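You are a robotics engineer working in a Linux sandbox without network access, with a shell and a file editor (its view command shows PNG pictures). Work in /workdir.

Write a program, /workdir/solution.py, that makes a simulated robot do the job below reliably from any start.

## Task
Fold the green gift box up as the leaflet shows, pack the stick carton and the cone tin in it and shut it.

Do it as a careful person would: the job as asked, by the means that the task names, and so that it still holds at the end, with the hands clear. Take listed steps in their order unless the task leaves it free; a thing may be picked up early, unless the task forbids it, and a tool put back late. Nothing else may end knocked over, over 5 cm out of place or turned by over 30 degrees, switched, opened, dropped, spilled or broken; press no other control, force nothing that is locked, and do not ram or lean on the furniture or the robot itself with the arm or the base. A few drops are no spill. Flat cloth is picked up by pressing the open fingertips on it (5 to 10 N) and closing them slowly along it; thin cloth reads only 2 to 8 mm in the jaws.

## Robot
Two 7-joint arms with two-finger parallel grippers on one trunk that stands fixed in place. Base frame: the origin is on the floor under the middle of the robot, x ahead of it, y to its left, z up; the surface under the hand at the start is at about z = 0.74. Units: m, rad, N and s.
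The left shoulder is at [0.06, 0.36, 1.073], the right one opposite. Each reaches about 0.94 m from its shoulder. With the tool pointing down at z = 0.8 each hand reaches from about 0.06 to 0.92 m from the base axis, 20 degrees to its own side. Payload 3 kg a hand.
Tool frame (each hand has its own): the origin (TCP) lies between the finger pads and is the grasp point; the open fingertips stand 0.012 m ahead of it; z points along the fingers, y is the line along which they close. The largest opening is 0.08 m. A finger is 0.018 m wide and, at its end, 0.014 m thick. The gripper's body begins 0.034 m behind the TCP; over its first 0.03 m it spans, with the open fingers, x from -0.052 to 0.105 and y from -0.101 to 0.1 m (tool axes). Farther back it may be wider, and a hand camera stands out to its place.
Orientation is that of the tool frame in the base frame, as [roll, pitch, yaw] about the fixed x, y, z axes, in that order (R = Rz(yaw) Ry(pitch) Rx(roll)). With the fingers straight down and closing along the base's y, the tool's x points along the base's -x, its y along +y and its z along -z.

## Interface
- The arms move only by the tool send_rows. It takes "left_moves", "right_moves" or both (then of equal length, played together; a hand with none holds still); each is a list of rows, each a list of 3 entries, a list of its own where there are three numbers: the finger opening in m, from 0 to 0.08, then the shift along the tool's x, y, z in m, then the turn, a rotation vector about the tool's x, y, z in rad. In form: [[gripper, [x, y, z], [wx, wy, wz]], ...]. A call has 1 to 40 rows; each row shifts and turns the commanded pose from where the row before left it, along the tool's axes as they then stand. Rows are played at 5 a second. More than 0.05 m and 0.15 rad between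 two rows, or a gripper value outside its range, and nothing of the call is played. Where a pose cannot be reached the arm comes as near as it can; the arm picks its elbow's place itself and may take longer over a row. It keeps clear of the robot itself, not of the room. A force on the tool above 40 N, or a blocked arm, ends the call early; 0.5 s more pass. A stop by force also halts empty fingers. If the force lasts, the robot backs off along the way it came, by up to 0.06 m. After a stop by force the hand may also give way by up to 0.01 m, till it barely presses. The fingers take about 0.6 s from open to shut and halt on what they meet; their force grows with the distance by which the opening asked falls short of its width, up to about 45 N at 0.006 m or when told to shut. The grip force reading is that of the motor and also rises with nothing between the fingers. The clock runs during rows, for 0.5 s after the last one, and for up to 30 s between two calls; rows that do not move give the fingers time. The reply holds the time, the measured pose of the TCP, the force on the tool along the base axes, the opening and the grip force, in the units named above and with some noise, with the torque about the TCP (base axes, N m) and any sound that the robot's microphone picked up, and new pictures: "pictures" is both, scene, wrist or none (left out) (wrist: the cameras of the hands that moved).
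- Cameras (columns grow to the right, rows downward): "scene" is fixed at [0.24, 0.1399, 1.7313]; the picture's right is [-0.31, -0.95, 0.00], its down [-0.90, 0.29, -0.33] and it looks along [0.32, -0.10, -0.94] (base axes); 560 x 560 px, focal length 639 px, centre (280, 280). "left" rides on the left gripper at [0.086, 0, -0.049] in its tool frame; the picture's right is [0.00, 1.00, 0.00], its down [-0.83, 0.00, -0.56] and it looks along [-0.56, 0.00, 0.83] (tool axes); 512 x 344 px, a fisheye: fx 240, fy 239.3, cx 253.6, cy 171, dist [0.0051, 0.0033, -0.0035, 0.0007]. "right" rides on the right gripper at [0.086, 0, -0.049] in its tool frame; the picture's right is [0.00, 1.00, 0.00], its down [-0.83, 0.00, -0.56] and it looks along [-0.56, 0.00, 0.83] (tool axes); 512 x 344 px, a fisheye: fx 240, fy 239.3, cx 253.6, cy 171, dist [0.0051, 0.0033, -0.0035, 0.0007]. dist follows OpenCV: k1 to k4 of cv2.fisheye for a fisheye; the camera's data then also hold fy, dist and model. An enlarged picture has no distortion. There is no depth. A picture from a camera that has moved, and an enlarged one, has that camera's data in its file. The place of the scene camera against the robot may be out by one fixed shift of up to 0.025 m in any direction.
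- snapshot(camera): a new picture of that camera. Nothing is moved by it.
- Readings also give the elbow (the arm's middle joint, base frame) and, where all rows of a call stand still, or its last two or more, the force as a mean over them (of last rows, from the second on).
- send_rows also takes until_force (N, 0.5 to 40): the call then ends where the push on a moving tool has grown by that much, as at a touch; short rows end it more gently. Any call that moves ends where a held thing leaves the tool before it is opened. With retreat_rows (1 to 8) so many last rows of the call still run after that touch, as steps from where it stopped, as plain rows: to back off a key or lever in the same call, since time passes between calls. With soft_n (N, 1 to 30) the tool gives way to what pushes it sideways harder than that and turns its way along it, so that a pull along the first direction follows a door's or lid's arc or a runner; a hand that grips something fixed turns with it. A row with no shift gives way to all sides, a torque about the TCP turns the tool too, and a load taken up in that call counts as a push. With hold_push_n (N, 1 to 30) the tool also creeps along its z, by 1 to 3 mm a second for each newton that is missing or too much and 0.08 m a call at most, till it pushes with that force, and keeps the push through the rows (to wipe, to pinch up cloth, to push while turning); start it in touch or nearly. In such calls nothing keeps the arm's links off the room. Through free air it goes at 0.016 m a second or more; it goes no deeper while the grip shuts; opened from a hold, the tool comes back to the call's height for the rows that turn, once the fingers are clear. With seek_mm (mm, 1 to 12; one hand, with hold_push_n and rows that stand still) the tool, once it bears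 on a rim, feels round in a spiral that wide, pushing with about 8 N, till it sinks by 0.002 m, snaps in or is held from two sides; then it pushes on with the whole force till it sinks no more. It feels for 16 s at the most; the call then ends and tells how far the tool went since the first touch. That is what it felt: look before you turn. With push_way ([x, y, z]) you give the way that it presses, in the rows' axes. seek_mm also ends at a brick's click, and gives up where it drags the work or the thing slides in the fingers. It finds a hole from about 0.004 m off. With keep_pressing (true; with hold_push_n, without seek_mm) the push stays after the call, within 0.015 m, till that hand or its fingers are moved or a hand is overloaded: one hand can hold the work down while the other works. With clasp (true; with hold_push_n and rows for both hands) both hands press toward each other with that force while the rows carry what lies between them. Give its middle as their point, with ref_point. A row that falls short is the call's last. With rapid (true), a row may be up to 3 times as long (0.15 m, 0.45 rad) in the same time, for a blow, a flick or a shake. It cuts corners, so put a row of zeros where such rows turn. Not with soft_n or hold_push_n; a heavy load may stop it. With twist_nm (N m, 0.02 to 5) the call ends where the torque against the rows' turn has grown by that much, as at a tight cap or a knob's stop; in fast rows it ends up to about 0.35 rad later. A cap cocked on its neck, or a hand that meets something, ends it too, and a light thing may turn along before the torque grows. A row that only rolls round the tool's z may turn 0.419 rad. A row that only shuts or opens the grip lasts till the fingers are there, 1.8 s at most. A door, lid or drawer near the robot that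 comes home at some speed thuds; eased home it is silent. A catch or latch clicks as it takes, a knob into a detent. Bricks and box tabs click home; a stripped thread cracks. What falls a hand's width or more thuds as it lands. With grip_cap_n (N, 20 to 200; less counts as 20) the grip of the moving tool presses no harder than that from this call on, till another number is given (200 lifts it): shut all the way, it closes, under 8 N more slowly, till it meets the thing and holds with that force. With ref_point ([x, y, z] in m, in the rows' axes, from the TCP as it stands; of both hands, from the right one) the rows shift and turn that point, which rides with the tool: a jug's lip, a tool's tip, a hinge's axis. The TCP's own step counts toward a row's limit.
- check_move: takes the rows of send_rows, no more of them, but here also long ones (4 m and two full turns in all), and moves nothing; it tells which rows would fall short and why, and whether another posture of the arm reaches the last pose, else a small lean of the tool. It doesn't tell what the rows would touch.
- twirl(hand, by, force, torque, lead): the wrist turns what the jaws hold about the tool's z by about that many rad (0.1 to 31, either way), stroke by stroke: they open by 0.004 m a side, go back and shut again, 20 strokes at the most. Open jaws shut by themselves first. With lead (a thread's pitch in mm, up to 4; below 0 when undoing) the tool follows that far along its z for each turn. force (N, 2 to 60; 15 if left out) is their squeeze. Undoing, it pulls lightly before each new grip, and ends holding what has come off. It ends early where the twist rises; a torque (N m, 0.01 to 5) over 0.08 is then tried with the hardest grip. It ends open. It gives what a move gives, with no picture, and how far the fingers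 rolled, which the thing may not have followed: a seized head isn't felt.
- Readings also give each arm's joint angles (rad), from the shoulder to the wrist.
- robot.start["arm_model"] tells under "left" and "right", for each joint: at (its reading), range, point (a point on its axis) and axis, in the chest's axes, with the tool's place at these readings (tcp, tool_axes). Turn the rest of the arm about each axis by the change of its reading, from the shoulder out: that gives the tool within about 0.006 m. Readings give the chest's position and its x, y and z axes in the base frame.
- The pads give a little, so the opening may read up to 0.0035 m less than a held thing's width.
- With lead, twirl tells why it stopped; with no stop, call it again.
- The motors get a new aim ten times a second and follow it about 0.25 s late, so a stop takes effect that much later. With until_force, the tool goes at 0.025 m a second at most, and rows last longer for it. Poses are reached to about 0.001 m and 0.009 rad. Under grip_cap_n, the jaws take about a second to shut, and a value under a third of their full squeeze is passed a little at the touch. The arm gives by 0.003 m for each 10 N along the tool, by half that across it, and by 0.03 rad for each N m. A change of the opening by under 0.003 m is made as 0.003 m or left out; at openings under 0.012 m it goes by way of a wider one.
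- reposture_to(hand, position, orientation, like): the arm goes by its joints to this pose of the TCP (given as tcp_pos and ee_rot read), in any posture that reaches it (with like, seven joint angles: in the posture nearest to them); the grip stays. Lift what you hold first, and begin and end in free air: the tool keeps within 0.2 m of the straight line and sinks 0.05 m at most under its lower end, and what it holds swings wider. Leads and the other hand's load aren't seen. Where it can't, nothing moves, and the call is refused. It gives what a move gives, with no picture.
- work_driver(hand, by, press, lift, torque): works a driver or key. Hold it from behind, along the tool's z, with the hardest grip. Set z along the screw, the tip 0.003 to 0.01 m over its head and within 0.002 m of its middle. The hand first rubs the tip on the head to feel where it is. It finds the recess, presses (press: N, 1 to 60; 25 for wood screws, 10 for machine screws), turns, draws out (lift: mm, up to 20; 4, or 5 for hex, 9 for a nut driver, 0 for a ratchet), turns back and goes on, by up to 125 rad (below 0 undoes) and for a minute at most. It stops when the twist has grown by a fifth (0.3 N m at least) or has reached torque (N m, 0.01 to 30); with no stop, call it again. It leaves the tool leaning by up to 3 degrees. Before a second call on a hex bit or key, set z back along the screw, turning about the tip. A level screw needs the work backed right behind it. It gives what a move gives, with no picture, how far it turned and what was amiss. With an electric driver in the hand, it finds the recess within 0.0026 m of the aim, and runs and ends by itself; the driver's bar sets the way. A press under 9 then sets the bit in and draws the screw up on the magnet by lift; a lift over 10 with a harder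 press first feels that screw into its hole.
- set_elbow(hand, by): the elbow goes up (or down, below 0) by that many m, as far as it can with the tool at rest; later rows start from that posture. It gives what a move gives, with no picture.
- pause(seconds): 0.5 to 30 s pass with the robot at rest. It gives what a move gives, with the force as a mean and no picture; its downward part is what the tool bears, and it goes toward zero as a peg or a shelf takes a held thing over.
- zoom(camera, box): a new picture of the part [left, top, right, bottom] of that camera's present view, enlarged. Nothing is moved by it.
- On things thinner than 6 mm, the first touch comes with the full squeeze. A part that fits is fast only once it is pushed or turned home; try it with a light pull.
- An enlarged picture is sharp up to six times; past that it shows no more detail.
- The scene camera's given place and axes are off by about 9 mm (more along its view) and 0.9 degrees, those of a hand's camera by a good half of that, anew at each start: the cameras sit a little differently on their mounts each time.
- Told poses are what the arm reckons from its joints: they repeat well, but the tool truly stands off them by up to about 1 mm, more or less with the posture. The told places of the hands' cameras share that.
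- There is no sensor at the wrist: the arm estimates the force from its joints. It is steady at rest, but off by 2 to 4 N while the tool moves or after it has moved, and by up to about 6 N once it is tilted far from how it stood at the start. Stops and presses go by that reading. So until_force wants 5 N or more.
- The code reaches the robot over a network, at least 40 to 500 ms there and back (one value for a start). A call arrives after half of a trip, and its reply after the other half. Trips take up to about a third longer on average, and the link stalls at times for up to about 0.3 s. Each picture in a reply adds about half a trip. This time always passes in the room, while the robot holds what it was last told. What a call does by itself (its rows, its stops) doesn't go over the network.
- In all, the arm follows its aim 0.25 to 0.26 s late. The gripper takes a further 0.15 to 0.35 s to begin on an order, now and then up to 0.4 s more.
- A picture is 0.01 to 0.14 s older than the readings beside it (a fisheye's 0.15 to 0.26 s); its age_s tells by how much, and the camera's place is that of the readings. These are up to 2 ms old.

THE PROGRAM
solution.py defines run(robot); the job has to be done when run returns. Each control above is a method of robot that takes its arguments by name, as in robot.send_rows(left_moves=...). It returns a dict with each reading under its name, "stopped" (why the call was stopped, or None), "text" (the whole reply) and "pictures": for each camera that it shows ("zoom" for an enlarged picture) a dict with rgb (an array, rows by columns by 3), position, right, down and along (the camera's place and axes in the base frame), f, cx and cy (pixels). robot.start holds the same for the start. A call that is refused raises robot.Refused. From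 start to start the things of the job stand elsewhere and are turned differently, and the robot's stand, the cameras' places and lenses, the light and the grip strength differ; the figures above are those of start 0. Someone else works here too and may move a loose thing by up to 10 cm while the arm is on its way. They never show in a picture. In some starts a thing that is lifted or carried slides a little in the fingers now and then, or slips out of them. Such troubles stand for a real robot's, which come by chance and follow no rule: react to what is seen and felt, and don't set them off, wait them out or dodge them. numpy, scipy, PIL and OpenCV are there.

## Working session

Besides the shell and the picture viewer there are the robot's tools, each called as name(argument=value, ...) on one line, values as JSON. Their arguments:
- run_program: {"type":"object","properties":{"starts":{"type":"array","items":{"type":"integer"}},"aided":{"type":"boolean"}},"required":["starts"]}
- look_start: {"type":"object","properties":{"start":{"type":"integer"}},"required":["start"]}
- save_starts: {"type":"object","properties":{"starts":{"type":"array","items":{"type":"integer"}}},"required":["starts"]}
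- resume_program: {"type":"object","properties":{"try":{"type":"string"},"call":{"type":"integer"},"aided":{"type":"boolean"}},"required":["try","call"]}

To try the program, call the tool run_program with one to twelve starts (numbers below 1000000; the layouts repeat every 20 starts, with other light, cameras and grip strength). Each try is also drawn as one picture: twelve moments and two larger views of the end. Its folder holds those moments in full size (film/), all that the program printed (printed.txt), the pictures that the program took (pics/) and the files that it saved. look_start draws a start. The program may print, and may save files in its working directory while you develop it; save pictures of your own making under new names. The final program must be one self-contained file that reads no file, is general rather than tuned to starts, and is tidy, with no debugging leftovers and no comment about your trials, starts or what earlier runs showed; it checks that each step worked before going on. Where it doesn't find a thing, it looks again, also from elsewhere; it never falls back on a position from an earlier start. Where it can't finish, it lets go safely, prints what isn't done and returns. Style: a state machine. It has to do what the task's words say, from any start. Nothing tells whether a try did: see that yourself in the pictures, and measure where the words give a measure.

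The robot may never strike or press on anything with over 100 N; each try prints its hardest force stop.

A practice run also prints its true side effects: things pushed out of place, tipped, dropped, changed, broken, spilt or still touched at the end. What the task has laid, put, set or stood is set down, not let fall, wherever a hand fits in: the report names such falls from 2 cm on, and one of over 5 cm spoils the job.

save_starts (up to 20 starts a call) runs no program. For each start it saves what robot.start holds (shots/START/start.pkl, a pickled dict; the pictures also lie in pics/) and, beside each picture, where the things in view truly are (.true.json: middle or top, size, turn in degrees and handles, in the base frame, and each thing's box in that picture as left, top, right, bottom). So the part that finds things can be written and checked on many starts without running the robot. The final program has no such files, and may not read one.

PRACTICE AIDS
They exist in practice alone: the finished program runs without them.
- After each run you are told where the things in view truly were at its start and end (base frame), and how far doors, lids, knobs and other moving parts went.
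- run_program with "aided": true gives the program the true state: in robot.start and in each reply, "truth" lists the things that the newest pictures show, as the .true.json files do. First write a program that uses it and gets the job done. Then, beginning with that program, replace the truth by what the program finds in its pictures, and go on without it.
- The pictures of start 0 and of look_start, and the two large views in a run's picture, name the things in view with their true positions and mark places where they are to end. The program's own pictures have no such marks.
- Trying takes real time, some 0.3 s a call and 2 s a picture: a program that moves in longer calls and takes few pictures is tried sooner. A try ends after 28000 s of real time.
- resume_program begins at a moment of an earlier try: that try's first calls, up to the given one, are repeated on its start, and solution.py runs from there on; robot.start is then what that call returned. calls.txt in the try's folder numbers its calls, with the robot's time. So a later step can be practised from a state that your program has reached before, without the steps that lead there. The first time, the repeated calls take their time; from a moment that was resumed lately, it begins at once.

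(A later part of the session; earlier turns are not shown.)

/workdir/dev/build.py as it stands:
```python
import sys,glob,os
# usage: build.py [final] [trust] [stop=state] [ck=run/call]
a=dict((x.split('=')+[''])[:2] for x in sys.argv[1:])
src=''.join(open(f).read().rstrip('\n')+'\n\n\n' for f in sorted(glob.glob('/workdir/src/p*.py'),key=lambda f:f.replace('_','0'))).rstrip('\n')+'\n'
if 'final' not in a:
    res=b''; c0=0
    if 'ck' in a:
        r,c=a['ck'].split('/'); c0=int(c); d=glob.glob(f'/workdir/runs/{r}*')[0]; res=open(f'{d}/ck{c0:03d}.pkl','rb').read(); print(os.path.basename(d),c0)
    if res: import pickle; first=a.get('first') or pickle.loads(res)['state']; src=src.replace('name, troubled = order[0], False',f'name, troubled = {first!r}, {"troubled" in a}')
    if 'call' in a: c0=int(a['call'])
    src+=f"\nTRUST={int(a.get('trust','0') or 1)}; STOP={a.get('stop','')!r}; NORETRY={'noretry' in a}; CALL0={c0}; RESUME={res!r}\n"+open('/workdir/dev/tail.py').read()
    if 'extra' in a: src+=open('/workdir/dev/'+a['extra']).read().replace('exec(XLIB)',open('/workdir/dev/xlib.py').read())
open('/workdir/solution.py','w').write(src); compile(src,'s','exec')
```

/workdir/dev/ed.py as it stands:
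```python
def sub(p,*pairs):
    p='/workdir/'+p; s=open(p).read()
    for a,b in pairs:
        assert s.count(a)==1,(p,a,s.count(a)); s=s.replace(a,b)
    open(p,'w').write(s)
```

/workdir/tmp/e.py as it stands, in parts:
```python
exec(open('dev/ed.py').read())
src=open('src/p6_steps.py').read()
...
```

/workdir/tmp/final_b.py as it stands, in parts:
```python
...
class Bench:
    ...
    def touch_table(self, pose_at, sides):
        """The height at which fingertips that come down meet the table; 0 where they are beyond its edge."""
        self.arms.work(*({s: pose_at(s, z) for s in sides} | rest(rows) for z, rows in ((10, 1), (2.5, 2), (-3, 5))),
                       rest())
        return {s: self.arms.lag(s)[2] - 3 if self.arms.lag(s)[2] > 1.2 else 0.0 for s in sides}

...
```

run_program(starts=[236,136,233,210,213,201], aided=true)

```text
start 236: the program ran to its end; ended at 105 s after 45 calls; force stops 0; side effects: none; picture: runs/134_start236/film.png
truly, at the start (base frame, m): green gift box middle [0.51, -0.069, 0.741], turned 120.0 degrees; stick carton middle [0.38, 0.267, 0.749], turned 148.0 degrees; green gift box inside top [0.506, -0.071, 0.743], turned 120.0 degrees; cone tin middle [0.474, -0.43, 0.749], turned 76.0 degrees; green gift box left inner wall middle [0.613, -0.247, 0.741], turned to 0.0 degrees (shut 90.0, open 0.0); green gift box left wall top middle [0.597, -0.218, 0.741], turned to 0.0 degrees (shut 90.0, open 0.0); green gift box left back ear middle [0.501, -0.224, 0.741], turned to 0.0 degrees (shut 90.0, open 0.0); green gift box left outer wall middle [0.58, -0.189, 0.741], turned to -0.0 degrees (shut 90.0, open 0.0); green gift box left lid wing middle [0.42, -0.259, 0.741], turned to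 0.0 degrees (shut 90.0, open 0.0); green gift box left front ear middle [0.649, -0.138, 0.741], turned to -0.0 degrees (shut 90.0, open 0.0); green gift box right front ear middle [0.519, 0.086, 0.741], turned to -0.0 degrees (shut 90.0, open 0.0); green gift box back wall middle [0.434, -0.113, 0.741], turned to -0.0 degrees (shut 90.0, open 0.0); leaflet middle [0.812, -0.118, 0.873], turned -89.0 degrees; green gift box front wall middle [0.585, -0.025, 0.741], turned to 0.0 degrees (shut 90.0, open 0.0); green gift box lid middle [0.361, -0.156, 0.741], turned to -0.0 degrees (shut 90.0, open 0.0); green gift box right outer wall middle [0.44, 0.051, 0.741], turned to -0.0 degrees (shut 90.0, open 0.0)
truly, at the end (base frame, m): green gift box middle [0.385, -0.005, 0.742], turned -94.0 degrees; stick carton middle [0.379, 0.402, 0.749], turned 90.0 degrees; green gift box inside top [0.389, -0.005, 0.743], turned -94.0 degrees; cone tin middle [0.474, -0.43, 0.749], turned 76.0 degrees; green gift box right inner wall middle [0.371, -0.21, 0.742], turned to -0.0 degrees (shut 90.0, open 0.0); green gift box left inner wall middle [0.399, 0.201, 0.742], turned to -0.0 degrees (shut 90.0, open 0.0); green gift box right wall top middle [0.374, -0.177, 0.742], turned to 0.0 degrees (shut 90.0, open 0.0); green gift box left wall top middle [0.397, 0.168, 0.742], turned to 0.0 degrees (shut 90.0, open 0.0); green gift box right outer wall middle [0.376, -0.143, 0.742], turned to 0.0 degrees (shut 90.0, open 0.0); green gift box left outer wall middle [0.395, 0.134, 0.742], turned to 0.0 degrees (shut 90.0, open 0.0); green gift box right back ear middle [0.462, -0.14, 0.742], turned to 0.1 degrees (shut 90.0, open 0.0); green gift box left back ear middle [0.48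, 0.119, 0.742], turned to 0.1 degrees (shut 90.0, open 0.0); green gift box right front ear middle [0.291, -0.128, 0.742], turned to 0.1 degrees (shut 90.0, open 0.0); green gift box left front ear middle [0.309, 0.131, 0.742], turned to 0.0 degrees (shut 90.0, open 0.0); green gift box right lid wing middle [0.55, -0.135, 0.741], turned to -0.0 degrees (shut 90.0, open 0.0); green gift box left lid wing middle [0.566, 0.103, 0.742], turned to 0.1 degrees (shut 90.0, open 0.0)
truly, parts that move: green gift box left inner wall turns from 90 (shut) to 0 (open) degrees: 0 at the start, 0 to 0 on the way, -0 at the end; green gift box left wall top turns from 90 (shut) to 0 (open) degrees: 0 at the start, 0 to 0 on the way, 0 at the end; green gift box left back ear turns from 90 (shut) to 0 (open) degrees: 0 at the start, 0 to 0.1 on the way, 0.1 at the end; green gift box left outer wall turns from 90 (shut) to 0 (open) degrees: -0 at the start, -0 to -0 on the way, 0 at the end; green gift box left lid wing turns from 90 (shut) to 0 (open) degrees: 0 at the start, 0 to 0.1 on the way, 0.1 at the end; green gift box left front ear turns from 90 (shut) to 0 (open) degrees: -0 at the start, -0 to -0 on the way, 0 at the end; green gift box right front ear turns from 90 (shut) to 0 (open) degrees: -0 at the start, -0 to 0.1 on the way, 0.1 at the end; green gift box back wall turns from 90 (shut) to 0 (open) degrees: -0 at the start, -0 to -0 on the way, -0 at the end

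start 136: the program ran to its end; ended at 128 s after 57 calls; force stops 2, the hardest at 40 N; side effects: none; picture: runs/134_start136/film.png
truly, at the start (base frame, m): green gift box middle [0.51, -0.069, 0.741], turned 120.0 degrees; stick carton middle [0.38, 0.267, 0.749], turned 148.0 degrees; green gift box inside top [0.506, -0.071, 0.743], turned 120.0 degrees; cone tin middle [0.474, -0.43, 0.749], turned 76.0 degrees; green gift box left inner wall middle [0.613, -0.247, 0.741], turned to 0.0 degrees (shut 90.0, open 0.0); green gift box left wall top middle [0.597, -0.219, 0.741], turned to 0.0 degrees (shut 90.0, open 0.0); green gift box left back ear middle [0.501, -0.225, 0.741], turned to 0.0 degrees (shut 90.0, open 0.0); green gift box left outer wall middle [0.58, -0.189, 0.741], turned to -0.0 degrees (shut 90.0, open 0.0); green gift box right front ear middle [0.519, 0.086, 0.741], turned to -0.0 degrees (shut 90.0, open 0.0); green gift box left lid wing middle [0.42, -0.259, 0.741], turned to 0.0 degrees (shut 90.0, open 0.0); green gift box left front ear middle [0.649, -0.139, 0.741], turned to -0.0 degrees (shut 90.0, open 0.0); green gift box front wall middle [0.585, -0.026, 0.741], turned to 0.0 degrees (shut 90.0, open 0.0); green gift box right outer wall middle [0.44, 0.051, 0.741], turned to -0.0 degrees (shut 90.0, open 0.0); green gift box right wall top middle [0.423, 0.08, 0.741], turned to 0.0 degrees (shut 90.0, open 0.0); green gift box right inner wall middle [0.406, 0.109, 0.741], turned to 0.0 degrees (shut 90.0, open 0.0); leaflet middle [0.812, -0.119, 0.873], turned -89.0 degrees
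truly, at the end (base frame, m): green gift box middle [0.388, -0.01, 0.742], turned -92.0 degrees; stick carton middle [0.379, 0.403, 0.749], turned 90.0 degrees; green gift box inside top [0.392, -0.01, 0.743], turned -92.0 degrees; cone tin middle [0.474, -0.43, 0.749], turned 76.0 degrees; green gift box right inner wall middle [0.379, -0.216, 0.742], turned to 0.2 degrees (shut 90.0, open 0.0); green gift box left inner wall middle [0.397, 0.196, 0.742], turned to -0.1 degrees (shut 90.0, open 0.0); green gift box right wall top middle [0.38, -0.183, 0.742], turned to 0.3 degrees (shut 90.0, open 0.0); green gift box left wall top middle [0.395, 0.162, 0.742], turned to -0.0 degrees (shut 90.0, open 0.0); green gift box right outer wall middle [0.382, -0.149, 0.742], turned to 0.3 degrees (shut 90.0, open 0.0); green gift box left outer wall middle [0.394, 0.129, 0.742], turned to 0.2 degrees (shut 90.0, open 0.0); green gift box right back ear middle [0.468, -0.144, 0.742], turned to 0.6 degrees (shut 90.0, open 0.0); green gift box left back ear middle [0.479, 0.116, 0.742], turned to -0.0 degrees (shut 90.0, open 0.0); green gift box right front ear middle [0.296, -0.136, 0.742], turned to 0.5 degrees (shut 90.0, open 0.0); green gift box left front ear middle [0.308, 0.123, 0.742], turned to 0.0 degrees (shut 90.0, open 0.0); green gift box right lid wing middle [0.555, -0.137, 0.742], turned to 0.1 degrees (shut 90.0, open 0.0); green gift box left lid wing middle [0.566, 0.102, 0.742], turned to -0.0 degrees (shut 90.0, open 0.0)
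truly, parts that move: green gift box left inner wall turns from 90 (shut) to 0 (open) degrees: 0 at the start, -0.1 to 0 on the way, -0.1 at the end; green gift box left wall top turns from 90 (shut) to 0 (open) degrees: 0 at the start, 0 to 0 on the way, -0 at the end; green gift box left back ear turns from 90 (shut) to 0 (open) degrees: 0 at the start, 0 to 0.2 on the way, -0 at the end; green gift box left outer wall turns from 90 (shut) to 0 (open) degrees: -0 at the start, -0 to 0.2 on the way, 0.2 at the end; green gift box right front ear turns from 90 (shut) to 0 (open) degrees: -0 at the start, -0 to 0.5 on the way, 0.5 at the end; green gift box left lid wing turns from 90 (shut) to 0 (open) degrees: 0 at the start, 0 to 0.1 on the way, -0 at the end; green gift box left front ear turns from 90 (shut) to 0 (open) degrees: -0 at the start, -0 to -0 on the way, 0 at the end; green gift box front wall turns from 90 (shut) to 0 (open) degrees: 0 at the start, 0 to 0 on the way, 0 at the end

start 233: the program ran to its end; ended at 117 s after 54 calls; force stops 0; side effects: none; picture: runs/134_start233/film.png
truly, at the start (base frame, m): green gift box middle [0.492, -0.102, 0.741], turned 146.0 degrees; stick carton middle [0.449, 0.282, 0.749], turned -154.0 degrees; green gift box inside top [0.49, -0.106, 0.743], turned 146.0 degrees; cone tin middle [0.638, -0.348, 0.749], turned -173.0 degrees; green gift box left lid wing middle [0.493, -0.313, 0.741], turned to 0.0 degrees (shut 90.0, open 0.0); green gift box left back ear middle [0.551, -0.246, 0.741], turned to 0.0 degrees (shut 90.0, open 0.0); green gift box lid middle [0.395, -0.245, 0.741], turned to -0.0 degrees (shut 90.0, open 0.0); green gift box tuck flap middle [0.348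, -0.312, 0.741], turned to -0.0 degrees (shut 90.0, open 0.0); green gift box back wall middle [0.443, -0.174, 0.741], turned to -0.0 degrees (shut 90.0, open 0.0); green gift box left outer wall middle [0.607, -0.181, 0.741], turned to -0.0 degrees (shut 90.0, open 0.0); green gift box left wall top middle [0.635, -0.2, 0.741], turned to 0.0 degrees (shut 90.0, open 0.0); green gift box right front ear middle [0.433, 0.042, 0.741], turned to -0.0 degrees (shut 90.0, open 0.0); green gift box front wall middle [0.541, -0.031, 0.741], turned to 0.0 degrees (shut 90.0, open 0.0); green gift box left inner wall middle [0.662, -0.219, 0.741], turned to 0.0 degrees (shut 90.0, open 0.0); green gift box right lid wing middle [0.296, -0.177, 0.741], turned to -0.0 degrees (shut 90.0, open 0.0); green gift box right back ear middle [0.336, -0.099, 0.741], turned to -0.0 degrees (shut 90.0, open 0.0)
truly, at the end (base frame, m): green gift box middle [0.421, -0.029, 0.742], turned -93.0 degrees; stick carton middle [0.45, 0.466, 0.749], turned -180.0 degrees; green gift box inside top [0.425, -0.029, 0.743], turned -93.0 degrees; cone tin middle [0.638, -0.348, 0.749], turned -173.0 degrees; green gift box right inner wall middle [0.409, -0.235, 0.742], turned to -0.0 degrees (shut 90.0, open 0.0); green gift box left inner wall middle [0.434, 0.177, 0.742], turned to 0.0 degrees (shut 90.0, open 0.0); green gift box right wall top middle [0.411, -0.202, 0.742], turned to 0.0 degrees (shut 90.0, open 0.0); green gift box left wall top middle [0.432, 0.143, 0.742], turned to 0.0 degrees (shut 90.0, open 0.0); green gift box right outer wall middle [0.413, -0.168, 0.742], turned to 0.0 degrees (shut 90.0, open 0.0); green gift box left outer wall middle [0.43, 0.11, 0.742],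 turned to 0.0 degrees (shut 90.0, open 0.0); green gift box right front ear middle [0.328, -0.154, 0.742], turned to 0.1 degrees (shut 90.0, open 0.0); green gift box left front ear middle [0.344, 0.106, 0.742], turned to 0.0 degrees (shut 90.0, open 0.0); green gift box right back ear middle [0.499, -0.164, 0.742], turned to 0.1 degrees (shut 90.0, open 0.0); green gift box left back ear middle [0.515, 0.095, 0.742], turned to 0.0 degrees (shut 90.0, open 0.0); green gift box right lid wing middle [0.587, -0.159, 0.742], turned to -0.0 degrees (shut 90.0, open 0.0); green gift box left lid wing middle [0.601, 0.08, 0.742], turned to -0.0 degrees (shut 90.0, open 0.0)
truly, parts that move: green gift box left lid wing turns from 90 (shut) to 0 (open) degrees: 0 at the start, 0 to 0.2 on the way, -0 at the end; green gift box left back ear turns from 90 (shut) to 0 (open) degrees: 0 at the start, 0 to 0 on the way, 0 at the end; green gift box lid turns from 90 (shut) to 0 (open) degrees: -0 at the start, -0 to -0 on the way, 0 at the end; green gift box tuck flap turns from 90 (shut) to 0 (open) degrees: -0 at the start, -0 to -0 on the way, -0 at the end; green gift box back wall turns from 90 (shut) to 0 (open) degrees: -0 at the start, -0 to -0 on the way, -0 at the end; green gift box left outer wall turns from 90 (shut) to 0 (open) degrees: -0 at the start, -0 to -0 on the way, 0 at the end; green gift box left wall top turns from 90 (shut) to 0 (open) degrees: 0 at the start, 0 to 0 on the way, 0 at the end; green gift box right front ear turns from 90 (shut) to 0 (open) degrees: -0 at the start, -0 to 0.1 on the way, 0.1 at the end

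start 210: the program ran to its end; ended at 67 s after 33 calls; force stops 0; side effects: none; picture: runs/134_start210/film.png
truly, at the start (base frame, m): green gift box middle [0.526, -0.097, 0.741], turned -135.0 degrees; stick carton middle [0.601, 0.264, 0.749], turned -117.0 degrees; green gift box inside top [0.529, -0.1, 0.743], turned -135.0 degrees; cone tin middle [0.615, -0.505, 0.749], turned -34.0 degrees; green gift box right lid wing middle [0.565, -0.304, 0.742], turned to 0.0 degrees (shut 90.0, open 0.0); green gift box right back ear middle [0.495, -0.249, 0.742], turned to -0.0 degrees (shut 90.0, open 0.0); green gift box front wall middle [0.465, -0.036, 0.741], turned to 0.0 degrees (shut 90.0, open 0.0); green gift box left front ear middle [0.557, 0.056, 0.741], turned to -0.0 degrees (shut 90.0, open 0.0); green gift box lid middle [0.649, -0.218, 0.742], turned to -0.0 degrees (shut 90.0, open 0.0); green gift box tuck flap middle [0.707, -0.276, 0.741], turned to 0.0 degrees (shut 90.0, open 0.0); green gift box right front ear middle [0.374, -0.129, 0.741], turned to -0.0 degrees (shut 90.0, open 0.0); green gift box back wall middle [0.588, -0.158, 0.742], turned to 0.0 degrees (shut 90.0, open 0.0); green gift box right wall top middle [0.404, -0.219, 0.741], turned to -0.0 degrees (shut 90.0, open 0.0); green gift box right outer wall middle [0.428, -0.195, 0.741], turned to -0.0 degrees (shut 90.0, open 0.0); green gift box right inner wall middle [0.381, -0.243, 0.741], turned to -0.0 degrees (shut 90.0, open 0.0); green gift box left outer wall middle [0.624, 0.002, 0.741], turned to -0.0 degrees (shut 90.0, open 0.0)
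truly, at the end (base frame, m): green gift box middle [0.386, -0.025, 0.742], turned -90.0 degrees; stick carton middle [0.678, 0.353, 0.749], turned -90.0 degrees; green gift box inside top [0.39, -0.025, 0.743], turned -90.0 degrees; cone tin middle [0.615, -0.505, 0.749], turned -34.0 degrees; green gift box right inner wall middle [0.386, -0.232, 0.742], turned to 0.0 degrees (shut 90.0, open 0.0); green gift box left inner wall middle [0.386, 0.181, 0.742], turned to -0.0 degrees (shut 90.0, open 0.0); green gift box right wall top middle [0.386, -0.198, 0.742], turned to 0.0 degrees (shut 90.0, open 0.0); green gift box left wall top middle [0.386, 0.147, 0.742], turned to 0.0 degrees (shut 90.0, open 0.0); green gift box right outer wall middle [0.386, -0.164, 0.742], turned to 0.0 degrees (shut 90.0, open 0.0); green gift box left outer wall middle [0.386, 0.114, 0.742], turned to 0.0 degrees (shut 90.0, open 0.0); green gift box right back ear middle [0.471, -0.156, 0.742], turned to -0.0 degrees (shut 90.0, open 0.0); green gift box left back ear middle [0.472, 0.104, 0.742], turned to 0.0 degrees (shut 90.0, open 0.0); green gift box right front ear middle [0.3, -0.155, 0.742], turned to 0.1 degrees (shut 90.0, open 0.0); green gift box left front ear middle [0.301, 0.105, 0.742], turned to 0.0 degrees (shut 90.0, open 0.0); green gift box right lid wing middle [0.559, -0.145, 0.742], turned to -0.0 degrees (shut 90.0, open 0.0); green gift box left lid wing middle [0.559, 0.094, 0.742], turned to 0.0 degrees (shut 90.0, open 0.0)
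truly, parts that move: green gift box right lid wing turns from 90 (shut) to 0 (open) degrees: 0 at the start, 0 to 0 on the way, -0 at the end; green gift box right back ear turns from 90 (shut) to 0 (open) degrees: -0 at the start, -0 to -0 on the way, -0 at the end; green gift box front wall turns from 90 (shut) to 0 (open) degrees: 0 at the start, 0 to 0 on the way, 0 at the end; green gift box left front ear turns from 90 (shut) to 0 (open) degrees: -0 at the start, -0 to -0 on the way, 0 at the end; green gift box lid turns from 90 (shut) to 0 (open) degrees: -0 at the start, -0 to -0 on the way, 0 at the end; green gift box tuck flap turns from 90 (shut) to 0 (open) degrees: 0 at the start, 0 to 0 on the way, 0 at the end; green gift box right front ear turns from 90 (shut) to 0 (open) degrees: -0 at the start, -0 to 0.1 on the way, 0.1 at the end; green gift box back wall turns from 90 (shut) to 0 (open) degrees: 0 at the start, 0 to 0 on the way, -0 at the end

start 213: the program ran to its end; ended at 99 s after 45 calls; force stops 0; side effects: none; picture: runs/134_start213/film.png
truly, at the start (base frame, m): green gift box middle [0.492, -0.102, 0.741], turned 146.0 degrees; stick carton middle [0.449, 0.283, 0.749], turned -154.0 degrees; green gift box inside top [0.49, -0.105, 0.743], turned 146.0 degrees; cone tin middle [0.638, -0.348, 0.749], turned -173.0 degrees; green gift box lid middle [0.395, -0.244, 0.741], turned to -0.0 degrees (shut 90.0, open 0.0); green gift box left lid wing middle [0.493, -0.312, 0.741], turned to 0.0 degrees (shut 90.0, open 0.0); green gift box back wall middle [0.443, -0.174, 0.741], turned to -0.0 degrees (shut 90.0, open 0.0); green gift box tuck flap middle [0.348, -0.312, 0.741], turned to -0.0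 degrees (shut 90.0, open 0.0); green gift box left back ear middle [0.551, -0.246, 0.741], turned to 0.0 degrees (shut 90.0, open 0.0); green gift box right lid wing middle [0.296, -0.177, 0.741], turned to -0.0 degrees (shut 90.0, open 0.0); green gift box left outer wall middle [0.607, -0.181, 0.741], turned to -0.0 degrees (shut 90.0, open 0.0); green gift box right back ear middle [0.337, -0.099, 0.741], turned to -0.0 degrees (shut 90.0, open 0.0); green gift box left wall top middle [0.635, -0.2, 0.741], turned to 0.0 degrees (shut 90.0, open 0.0); green gift box right front ear middle [0.433, 0.042, 0.741], turned to -0.0 degrees (shut 90.0, open 0.0); green gift box left inner wall middle [0.662, -0.219, 0.741], turned to 0.0 degrees (shut 90.0, open 0.0); green gift box front wall middle [0.541, -0.03, 0.741], turned to 0.0 degrees (shut 90.0, open 0.0)
truly, at the end (base frame, m): green gift box middle [0.419, -0.027, 0.742], turned -94.0 degrees; stick carton middle [0.443, 0.466, 0.749], turned -180.0 degrees; green gift box inside top [0.423, -0.027, 0.743], turned -94.0 degrees; cone tin middle [0.638, -0.348, 0.749], turned -173.0 degrees; green gift box right inner wall middle [0.405, -0.233, 0.742], turned to -0.0 degrees (shut 90.0, open 0.0); green gift box left inner wall middle [0.433, 0.179, 0.742], turned to 0.0 degrees (shut 90.0, open 0.0); green gift box right wall top middle [0.407, -0.199, 0.742], turned to -0.0 degrees (shut 90.0, open 0.0); green gift box left wall top middle [0.43, 0.145, 0.742], turned to 0.0 degrees (shut 90.0, open 0.0); green gift box right outer wall middle [0.409, -0.166, 0.742], turned to 0.0 degrees (shut 90.0, open 0.0); green gift box left outer wall middle [0.428, 0.112, 0.742], turned to 0.0 degrees (shut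 90.0, open 0.0); green gift box right front ear middle [0.324, -0.151, 0.742], turned to 0.1 degrees (shut 90.0, open 0.0); green gift box left front ear middle [0.342, 0.108, 0.742], turned to 0.1 degrees (shut 90.0, open 0.0); green gift box right back ear middle [0.495, -0.162, 0.742], turned to 0.1 degrees (shut 90.0, open 0.0); green gift box left back ear middle [0.513, 0.097, 0.742], turned to 0.0 degrees (shut 90.0, open 0.0); green gift box right lid wing middle [0.583, -0.158, 0.742], turned to -0.0 degrees (shut 90.0, open 0.0); green gift box left lid wing middle [0.6, 0.08, 0.742], turned to 0.0 degrees (shut 90.0, open 0.0)
truly, parts that move: green gift box lid turns from 90 (shut) to 0 (open) degrees: -0 at the start, -0 to -0 on the way, 0 at the end; green gift box left lid wing turns from 90 (shut) to 0 (open) degrees: 0 at the start, 0 to 0 on the way, 0 at the end; green gift box back wall turns from 90 (shut) to 0 (open) degrees: -0 at the start, -0 to -0 on the way, -0 at the end; green gift box tuck flap turns from 90 (shut) to 0 (open) degrees: -0 at the start, -0 to -0 on the way, -0 at the end; green gift box left back ear turns from 90 (shut) to 0 (open) degrees: 0 at the start, 0 to 0.1 on the way, 0 at the end; green gift box right lid wing turns from 90 (shut) to 0 (open) degrees: -0 at the start, -0 to 0.5 on the way, -0 at the end; green gift box left outer wall turns from 90 (shut) to 0 (open) degrees: -0 at the start, -0 to 0.1 on the way, 0 at the end; green gift box right back ear turns from 90 (shut) to 0 (open) degrees: -0 at the start, -0 to 0.1 on the way, 0.1 at the end

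start 201: the program ran to its end; ended at 117 s after 54 calls; force stops 0; side effects: none; picture: runs/134_start201/film.png
truly, at the start (base frame, m): green gift box middle [0.554, -0.129, 0.741], turned 35.0 degrees; stick carton middle [0.483, 0.324, 0.749], turned 51.0 degrees; green gift box inside top [0.552, -0.126, 0.743], turned 35.0 degrees; cone tin middle [0.446, -0.395, 0.749], turned 155.0 degrees; green gift box left front ear middle [0.496, -0.273, 0.741], turned to -0.0 degrees (shut 90.0, open 0.0); green gift box right lid wing middle [0.554, 0.081, 0.741], turned to 0.0 degrees (shut 90.0, open 0.0); green gift box front wall middle [0.604, -0.2, 0.741], turned to 0.0 degrees (shut 90.0, open 0.0); green gift box left outer wall middle [0.44, -0.208, 0.741], turned to -0.0 degrees (shut 90.0, open 0.0); green gift box right back ear middle [0.612, 0.015, 0.741], turned to 0.0 degrees (shut 90.0, open 0.0); green gift box left wall top middle [0.412, -0.228, 0.741], turned to 0.0 degrees (shut 90.0, open 0.0); green gift box tuck flap middle [0.409, 0.08, 0.741], turned to -0.0 degrees (shut 90.0, open 0.0); green gift box left inner wall middle [0.385, -0.247, 0.741], turned to 0.0 degrees (shut 90.0, open 0.0); green gift box lid middle [0.456, 0.013, 0.741], turned to -0.0 degrees (shut 90.0, open 0.0); green gift box back wall middle [0.504, -0.057, 0.741], turned to -0.0 degrees (shut 90.0, open 0.0); green gift box right wall top middle [0.696, -0.031, 0.741], turned to 0.0 degrees (shut 90.0, open 0.0); green gift box right front ear middle [0.71, -0.125, 0.741], turned to -0.0 degrees (shut 90.0, open 0.0)
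truly, at the end (base frame, m): green gift box middle [0.426, -0.064, 0.742], turned -88.0 degrees; stick carton middle [0.585, 0.399, 0.749], turned -90.0 degrees; green gift box inside top [0.43, -0.064, 0.743], turned -88.0 degrees; cone tin middle [0.446, -0.395, 0.749], turned 155.0 degrees; green gift box right inner wall middle [0.433, -0.27, 0.742], turned to 0.0 degrees (shut 90.0, open 0.0); green gift box left inner wall middle [0.418, 0.142, 0.742], turned to 0.2 degrees (shut 90.0, open 0.0); green gift box right wall top middle [0.432, -0.237, 0.742], turned to 0.0 degrees (shut 90.0, open 0.0); green gift box left wall top middle [0.419, 0.109, 0.742], turned to 0.3 degrees (shut 90.0, open 0.0); green gift box right outer wall middle [0.43, -0.203, 0.742], turned to 0.1 degrees (shut 90.0, open 0.0); green gift box left outer wall middle [0.421, 0.075, 0.742], turned to 0.0 degrees (shut 90.0, open 0.0); green gift box right front ear middle [0.345, -0.197, 0.742], turned to 0.0 degrees (shut 90.0, open 0.0); green gift box left front ear middle [0.335, 0.063, 0.742], turned to 0.5 degrees (shut 90.0, open 0.0); green gift box left back ear middle [0.506, 0.069, 0.742], turned to 0.7 degrees (shut 90.0, open 0.0); green gift box right back ear middle [0.516, -0.191, 0.742], turned to 0.1 degrees (shut 90.0, open 0.0); green gift box left lid wing middle [0.594, 0.062, 0.742], turned to 0.3 degrees (shut 90.0, open 0.0); green gift box right lid wing middle [0.603, -0.177, 0.742], turned to 0.1 degrees (shut 90.0, open 0.0)
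truly, parts that move: green gift box left front ear turns from 90 (shut) to 0 (open) degrees: -0 at the start, -0 to 0.5 on the way, 0.5 at the end; green gift box right lid wing turns from 90 (shut) to 0 (open) degrees: 0 at the start, 0 to 0.1 on the way, 0.1 at the end; green gift box front wall turns from 90 (shut) to 0 (open) degrees: 0 at the start, 0 to 0 on the way, 0 at the end; green gift box left outer wall turns from 90 (shut) to 0 (open) degrees: -0 at the start, -0 to 0.5 on the way, 0 at the end; green gift box right back ear turns from 90 (shut) to 0 (open) degrees: 0 at the start, 0 to 0.1 on the way, 0.1 at the end; green gift box left wall top turns from 90 (shut) to 0 (open) degrees: 0 at the start, 0 to 0.3 on the way, 0.3 at the end; green gift box tuck flap turns from 90 (shut) to 0 (open) degrees: -0 at the start, -0 to -0 on the way, 0 at the end; green gift box left inner wall turns from 90 (shut) to 0 (open) degrees: 0 at the start, 0 to 0.2 on the way, 0.2 at the end
```

```bash
cd /workdir && for d in runs/134_*; do echo "== $d"; grep -v "^END\|survey\|desk" $d/log.txt | sed 's/the force on the tool passed.*measured one/FORCE/' | cut -c1-90; done
```

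```text
== runs/134_start136
== align #12 19s
  look #25 49s ag 0.95 at [509.2 -68.9 120.4] cpu 0.2 err [0.7 0.2] 0.1 
  look #31 69s ag 0.95 at [437.6 104.4 188.8] cpu 0.2 err [0.4 0.6] 0.3 
== align #34 77s
  look #37 81s ag 0.96 at [438.1 104.7 188.8] cpu 0.2 err [-0.1  0.3] 0.3 
  NOTE #39 85s send_rows stopped in row 7 (right hand): FORCE l[ 0.5  0.8  0.1  1.8 -0.5  
  look #44 102s ag 0.95 at [391.7  10.  267.9] cpu 0.2 err [0.3 1. ] 0.3 
== align #46 108s
  look #49 112s ag 0.94 at [392.3  10.4 267.9] cpu 0.2 err [-0.2  1.6] 0.2 
  NOTE #51 116s send_rows stopped in row 7 (left hand): FORCE l[ 0.4  0.5  0.   2.3 -0.   
  look #55 123s ag 0.97 at [388.9 -10.5 267.8] cpu 0.2 err [0.3 1.2] 0.2 
== runs/134_start201
== align #12 18s
  look #26 50s ag 0.96 at [ 554.3 -127.8   34.9] cpu 0.2 err [0.9 1. ] -0.0 
  look #31 64s ag 0.97 at [ 531.3 -106.6   -7.4] cpu 0.2 err [0.6 0.5] 0.1 
== align #33 70s
  look #36 74s ag 0.93 at [ 531.1 -106.4   -7.3] cpu 0.2 err [0.4 0.7] 0.1 
  look #42 92s ag 0.92 at [429.  -69.7 -88. ] cpu 0.2 err [0.  0.6] 0.2 
== align #45 100s
  look #48 103s ag 0.95 at [429.8 -69.5 -88. ] cpu 0.2 err [-0.2  1.4] 0.2 
  look #53 113s ag 0.97 at [426.6 -63.5 -87.9] cpu 0.2 err [-0.5  1. ] 0.2 
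== runs/134_start210
== align #12 17s
  look #25 43s ag 0.96 at [ 527.6  -97.  -134.9] cpu 0.2 err [-0.8  0.9] -0.1 
  look #31 61s ag 0.97 at [385.9 -24.  -90.3] cpu 0.2 err [-1.5 -0. ] -0.2 
== runs/134_start213
== align #12 18s
  look #25 44s ag 0.88 at [ 491.9 -101.5  145.6] cpu 0.2 err [ 0.4 -0.4] 0.0 
  look #31 62s ag 0.94 at [511.8  98.  189.1] cpu 0.2 err [-0.7  0.1] 0.1 
== align #33 68s
  look #36 72s ag 0.95 at [511.4  97.9 189.2] cpu 0.2 err [-0.3  0.1] 0.1 
  look #42 91s ag 0.94 at [419.5 -26.4 266.2] cpu 0.2 err [-0.7  0.8] 0.2 
== runs/134_start233
== align #12 17s
  look #25 46s ag 0.94 at [ 491.7 -102.9  145.6] cpu 0.2 err [-0.   0.7] 0.2 
  look #31 64s ag 0.96 at [513.2  97.2 189. ] cpu 0.2 err [-0.  1.] -0.0 
== align #32 68s
  look #35 72s ag 0.96 at [513.2  97.9 189. ] cpu 0.2 err [-0.2  0.3] -0.0 
  look #41 90s ag 0.96 at [424.4 -23.7 266.9] cpu 0.2 err [-0.3  1. ] -0.2 
== align #44 99s
  look #47 102s ag 0.96 at [424.7 -23.  266.8] cpu 0.2 err [-1.1  1.3] -0.2 
  look #52 111s ag 0.97 at [422.8 -29.  266.6] cpu 0.2 err [-0.3  1.4] 0.1 
== runs/134_start236
== align #12 19s
  look #25 47s ag 0.94 at [509.2 -68.5 120.3] cpu 0.2 err [0.7 0.2] 0.2 
  look #31 67s ag 0.95 at [441.  102.3 188.5] cpu 0.2 err [-0.   0.7] 0.0 
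== align #34 75s
  look #37 79s ag 0.95 at [441.3 102.5 188.5] cpu 0.2 err [-0.3  0.5] 0.0 
  look #43 98s ag 0.96 at [386.4  -4.6 266.2] cpu 0.2 err [0. 1.] 0.1 
```

```bash
cd /workdir && python3 - <<'EOF'
exec(open('dev/ed.py').read())
sub('src/p5_job.py',('((10, 1), (2.5, 2), (-3, 5))','((10, 1), (2.5, 3), (-3, 9))'))
EOF
python3 dev/build.py final && python3 -m py_compile solution.py && awk 'length>120' solution.py | wc -l && cp solution.py tmp/final_c.py && diff tmp/final_b.py tmp/final_c.py
```

```text
0
842c842
<     count = int((np.linalg.norm(b - a) + 2.9 * abs(swing)) / 10) + 2
---
>     count = int((np.linalg.norm(b - a) + 2.9 * abs(swing)) / 7) + 2
861,862c861,862
< def notch_pose(card, s, notch, camera, out, z):
<     """Shut fingers in the notch between an ear and a wing, or so far outside it."""
---
> def notch_pose(card, desk, s, notch, camera, out, z):
>     """Shut fingers in the notch between an ear and a wing, or so far outside it; far out they lean inward."""
864c864,865
<     lean = ramp(from_shoulder(s, card.world(*point)), (735, 800), (0, 12))
---
>     far = card.world(*point)
>     lean = max(ramp(from_shoulder(s, far), (735, 800), (0, 12)), ramp(far[0] - desk.foot, (-145, -105), (0, 12)))
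1089c1090
<         self.arms.work(*({s: pose_at(s, z) for s in sides} | rest(rows) for z, rows in ((10, 1), (2.5, 2), (-3, 5))),
---
>         self.arms.work(*({s: pose_at(s, z) for s in sides} | rest(rows) for z, rows in ((10, 1), (2.5, 3), (-3, 9))),
1345c1346
<             for frame in path[::3] + [first]:
---
>             for frame in path[::4] + [first]:
1380c1381,1382
<             return lambda s: notch_pose(frame, s, sense * s, camera[s], out, z[s] if isinstance(z, dict) else z)
---
>             heights = z if isinstance(z, dict) else dict.fromkeys(NAME, z)
>             return lambda s: notch_pose(frame, self.desk, s, sense * s, camera[s], out, heights[s])
1390,1392c1392,1394
<         z = {s: table[s] + 0.7 for s in NAME}
<         arms.work(both(notch(box, 33, z)), both(notch(box, 0, z), step=8),
<                   *(both(notch(frame, 0, z), step=11) for frame in path[1:]), rest(),
---
>         z = {s: table[s] + 1.1 for s in NAME}
>         arms.work(both(notch(box, 33, z)), both(notch(box, 0, z), step=5),
>                   *(both(notch(frame, 0, z), step=8) for frame in path[1:]), rest(),
```

run_program(starts=[300,301,304,305,307,310,311,312,313,314,316,322], aided=false)

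```text
start 300: the program ran to its end; ended at 583 s after 250 calls; force stops 1, the hardest at 40 N; side effects: stick carton was let fall 2 cm into its place; picture: runs/135_start300/film.png
truly, at the start (base frame, m): green gift box middle [0.414, -0.053, 0.741], turned -83.0 degrees; stick carton middle [0.612, 0.272, 0.749], turned -105.0 degrees; green gift box inside top [0.418, -0.052, 0.743], turned -83.0 degrees; cone tin middle [0.666, -0.22, 0.749], turned -170.0 degrees; green gift box right back ear middle [0.516, -0.171, 0.741], turned to 0.0 degrees (shut 90.0, open 0.0); green gift box right lid wing middle [0.601, -0.149, 0.741], turned to 0.0 degrees (shut 90.0, open 0.0); green gift box right wall top middle [0.437, -0.224, 0.741], turned to 0.0 degrees (shut 90.0, open 0.0); green gift box right inner wall middle [0.441, -0.257, 0.741], turned to 0.0 degrees (shut 90.0, open 0.0); green gift box right outer wall middle [0.432, -0.191, 0.741], turned to 0.0 degrees (shut 90.0, open 0.0); green gift box left lid wing middle [0.57, 0.088, 0.741], turned to 0.0 degrees (shut 90.0, open 0.0); green gift box back wall middle [0.501, -0.042, 0.741], turned to -0.0 degrees (shut 90.0, open 0.0); green gift box right front ear middle [0.346, -0.193, 0.741], turned to -0.0 degrees (shut 90.0, open 0.0); green gift box lid middle [0.585, -0.03, 0.741], turned to -0.0 degrees (shut 90.0, open 0.0); green gift box left back ear middle [0.482, 0.087, 0.741], turned to 0.0 degrees (shut 90.0, open 0.0); green gift box tuck flap middle [0.666, -0.02, 0.741], turned to -0.0 degrees (shut 90.0, open 0.0); green gift box front wall middle [0.328, -0.064, 0.741], turned to 0.0 degrees (shut 90.0, open 0.0)
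truly, at the end (base frame, m): green gift box right wall top middle [0.477, -0.047, 0.803], turned to 89.2 degrees (shut 90.0, open 0.0); green gift box left wall top middle [0.473, 0.163, 0.803], turned to 88.7 degrees (shut 90.0, open 0.0); green gift box right outer wall middle [0.477, -0.05, 0.772], turned to 89.5 degrees (shut 90.0, open 0.0); green gift box left outer wall middle [0.473, 0.167, 0.772], turned to 89.5 degrees (shut 90.0, open 0.0); green gift box right inner wall middle [0.477, -0.043, 0.773], turned to 90.1 degrees (shut 90.0, open 0.0); green gift box left inner wall middle [0.473, 0.159, 0.773], turned to 90.6 degrees (shut 90.0, open 0.0); green gift box lid middle [0.475, 0.058, 0.8], turned to 91.1 degrees (shut 90.0, open 0.0); green gift box front wall middle [0.418, 0.057, 0.772], turned to 89.1 degrees (shut 90.0, open 0.0); green gift box tuck flap middle [0.421, 0.057, 0.771], turned to 88.4 degrees (shut 90.0, open 0.0); green gift box back wall middle [0.531, 0.059, 0.772], turned to 91.2 degrees (shut 90.0, open 0.0); leaflet middle [0.877, -0.085, 0.873], turned -89.0 degrees
truly, parts that move: green gift box right back ear turns from 90 (shut) to 0 (open) degrees: 0 at the start, -21 to 90 on the way, 89.5 at the end; green gift box right lid wing turns from 90 (shut) to 0 (open) degrees: 0 at the start, 0 to 163.8 on the way, 96.1 at the end; green gift box right wall top turns from 90 (shut) to 0 (open) degrees: 0 at the start, 0 to 99.1 on the way, 89.2 at the end; green gift box right inner wall turns from 90 (shut) to 0 (open) degrees: 0 at the start, 0 to 107.7 on the way, 90.1 at the end; green gift box right outer wall turns from 90 (shut) to 0 (open) degrees: 0 at the start, 0 to 90.4 on the way, 89.5 at the end; green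 gift box left lid wing turns from 90 (shut) to 0 (open) degrees: 0 at the start, 0 to 161 on the way, 94.7 at the end; green gift box back wall turns from 90 (shut) to 0 (open) degrees: -0 at the start, -0 to 145.2 on the way, 91.2 at the end; green gift box right front ear turns from 90 (shut) to 0 (open) degrees: -0 at the start, -54.9 to 90 on the way, 89.5 at the end

start 301: the program ran to its end; ended at 721 s after 330 calls; force stops 0; side effects: stick carton was let fall 2 cm into its place; picture: runs/135_start301/film.png
truly, at the start (base frame, m): green gift box middle [0.554, -0.129, 0.741], turned 35.0 degrees; stick carton middle [0.482, 0.324, 0.749], turned 51.0 degrees; green gift box inside top [0.552, -0.126, 0.743], turned 35.0 degrees; cone tin middle [0.446, -0.395, 0.749], turned 155.0 degrees; green gift box left front ear middle [0.496, -0.273, 0.741], turned to -0.0 degrees (shut 90.0, open 0.0); green gift box front wall middle [0.604, -0.2, 0.741], turned to 0.0 degrees (shut 90.0, open 0.0); green gift box left outer wall middle [0.44, -0.208, 0.741], turned to -0.0 degrees (shut 90.0, open 0.0); green gift box left wall top middle [0.412, -0.227, 0.741], turned to 0.0 degrees (shut 90.0, open 0.0); green gift box left inner wall middle [0.385, -0.246, 0.741], turned to 0.0 degrees (shut 90.0, open 0.0); green gift box right lid wing middle [0.554, 0.082, 0.741], turned to 0.0 degrees (shut 90.0, open 0.0); green gift box left back ear middle [0.399, -0.133, 0.741], turned to 0.0 degrees (shut 90.0, open 0.0); green gift box right back ear middle [0.612, 0.016, 0.741], turned to 0.0 degrees (shut 90.0, open 0.0); green gift box right front ear middle [0.71, -0.125, 0.741], turned to -0.0 degrees (shut 90.0, open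 0.0); green gift box back wall middle [0.504, -0.057, 0.741], turned to -0.0 degrees (shut 90.0, open 0.0); green gift box right wall top middle [0.696, -0.03, 0.741], turned to 0.0 degrees (shut 90.0, open 0.0); green gift box right inner wall middle [0.724, -0.011, 0.741], turned to 0.0 degrees (shut 90.0, open 0.0)
truly, at the end (base frame, m): green gift box right wall top middle [0.481, -0.046, 0.803], turned to 89.2 degrees (shut 90.0, open 0.0); green gift box left wall top middle [0.475, 0.164, 0.803], turned to 88.6 degrees (shut 90.0, open 0.0); green gift box right outer wall middle [0.481, -0.05, 0.772], turned to 89.5 degrees (shut 90.0, open 0.0); green gift box left outer wall middle [0.475, 0.167, 0.772], turned to 89.5 degrees (shut 90.0, open 0.0); green gift box right lid wing middle [0.481, -0.036, 0.778], turned to 95.8 degrees (shut 90.0, open 0.0); green gift box right inner wall middle [0.481, -0.042, 0.773], turned to 90.2 degrees (shut 90.0, open 0.0); green gift box left lid wing middle [0.476, 0.154, 0.778], turned to 94.4 degrees (shut 90.0, open 0.0); green gift box left inner wall middle [0.476, 0.16, 0.773], turned to 90.7 degrees (shut 90.0, open 0.0); green gift box lid middle [0.479, 0.059, 0.801], turned to 90.7 degrees (shut 90.0, open 0.0); green gift box front wall middle [0.421, 0.057, 0.772], turned to 89.2 degrees (shut 90.0, open 0.0)
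truly, parts that move: green gift box left front ear turns from 90 (shut) to 0 (open) degrees: -0 at the start, -52.9 to 90.1 on the way, 89.5 at the end; green gift box front wall turns from 90 (shut) to 0 (open) degrees: 0 at the start, -0.5 to 153.2 on the way, 89.2 at the end; green gift box left outer wall turns from 90 (shut) to 0 (open) degrees: -0 at the start, -0 to 90.4 on the way, 89.5 at the end; green gift box left wall top turns from 90 (shut) to 0 (open) degrees: 0 at the start, -0.5 to 99 on the way, 88.6 at the end; green gift box left inner wall turns from 90 (shut) to 0 (open) degrees: 0 at the start, 0 to 108.1 on the way, 90.7 at the end; green gift box right lid wing turns from 90 (shut) to 0 (open) degrees: 0 at the start, 0 to 162.7 on the way, 95.8 at the end; green gift box left back ear turns from 90 (shut) to 0 (open) degrees: 0 at the start, -18.7 to 90 on the way, 89.5 at the end; green gift box right back ear turns from 90 (shut) to 0 (open) degrees: 0 at the start, -18.7 to 90 on the way, 89.5 at the end
carton: an item slipped from the fingers
carton: the stick carton was not seen clearly

start 304: the program ran to its end; ended at 622 s after 251 calls; force stops 2, the hardest at 40 N; side effects: stick carton was let fall 3 cm into its place; picture: runs/135_start304/film.png
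truly, at the start (base frame, m): green gift box middle [0.448, -0.044, 0.741], turned -95.0 degrees; stick carton middle [0.468, 0.299, 0.749], turned -74.0 degrees; green gift box inside top [0.452, -0.044, 0.743], turned -95.0 degrees; cone tin middle [0.533, -0.411, 0.749], turned -62.0 degrees; green gift box left back ear middle [0.545, 0.078, 0.741], turned to 0.0 degrees (shut 90.0, open 0.0); green gift box left lid wing middle [0.631, 0.061, 0.741], turned to 0.0 degrees (shut 90.0, open 0.0); green gift box left inner wall middle [0.465, 0.161, 0.741], turned to 0.0 degrees (shut 90.0, open 0.0); green gift box left wall top middle [0.463, 0.128, 0.741], turned to 0.0 degrees (shut 90.0, open 0.0); green gift box left outer wall middle [0.46, 0.094, 0.741], turned to 0.0 degrees (shut 90.0, open 0.0); green gift box right inner wall middle [0.431, -0.249, 0.741], turned to 0.0 degrees (shut 90.0, open 0.0); green gift box right wall top middle [0.434, -0.216, 0.741], turned to 0.0 degrees (shut 90.0, open 0.0); green gift box right outer wall middle [0.437, -0.183, 0.741], turned to -0.0 degrees (shut 90.0, open 0.0); green gift box left front ear middle [0.374, 0.092, 0.741], turned to -0.0 degrees (shut 90.0, open 0.0); green gift box lid middle [0.62, -0.058, 0.742], turned to -0.0 degrees (shut 90.0, open 0.0); green gift box back wall middle [0.535, -0.051, 0.741], turned to 0.0 degrees (shut 90.0, open 0.0); green gift box right back ear middle [0.523, -0.181, 0.742], turned to -0.0 degrees (shut 90.0, open 0.0)
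truly, at the end (base frame, m): green gift box right wall top middle [0.481, -0.048, 0.803], turned to 89.0 degrees (shut 90.0, open 0.0); green gift box left wall top middle [0.474, 0.163, 0.803], turned to 86.9 degrees (shut 90.0, open 0.0); green gift box right outer wall middle [0.481, -0.051, 0.772], turned to 89.5 degrees (shut 90.0, open 0.0); green gift box left outer wall middle [0.474, 0.166, 0.772], turned to 89.6 degrees (shut 90.0, open 0.0); green gift box right lid wing middle [0.481, -0.037, 0.778], turned to 96.2 degrees (shut 90.0, open 0.0); green gift box right inner wall middle [0.481, -0.044, 0.773], turned to 90.3 degrees (shut 90.0, open 0.0); green gift box left inner wall middle [0.474, 0.159, 0.773], turned to 92.4 degrees (shut 90.0, open 0.0); green gift box lid middle [0.478, 0.057, 0.801], turned to 90.6 degrees (shut 90.0, open 0.0); green gift box tuck flap middle [0.424, 0.056, 0.772], turned to 89.0 degrees (shut 90.0, open 0.0); green gift box front wall middle [0.421, 0.056, 0.772], turned to 89.2 degrees (shut 90.0, open 0.0); green gift box back wall middle [0.533, 0.059, 0.772], turned to 91.2 degrees (shut 90.0, open 0.0); leaflet middle [0.83, -0.076, 0.873], turned -89.0 degrees; folded orange t-shirt middle [0.469, 0.722, 0.791], turned -90.0 degrees
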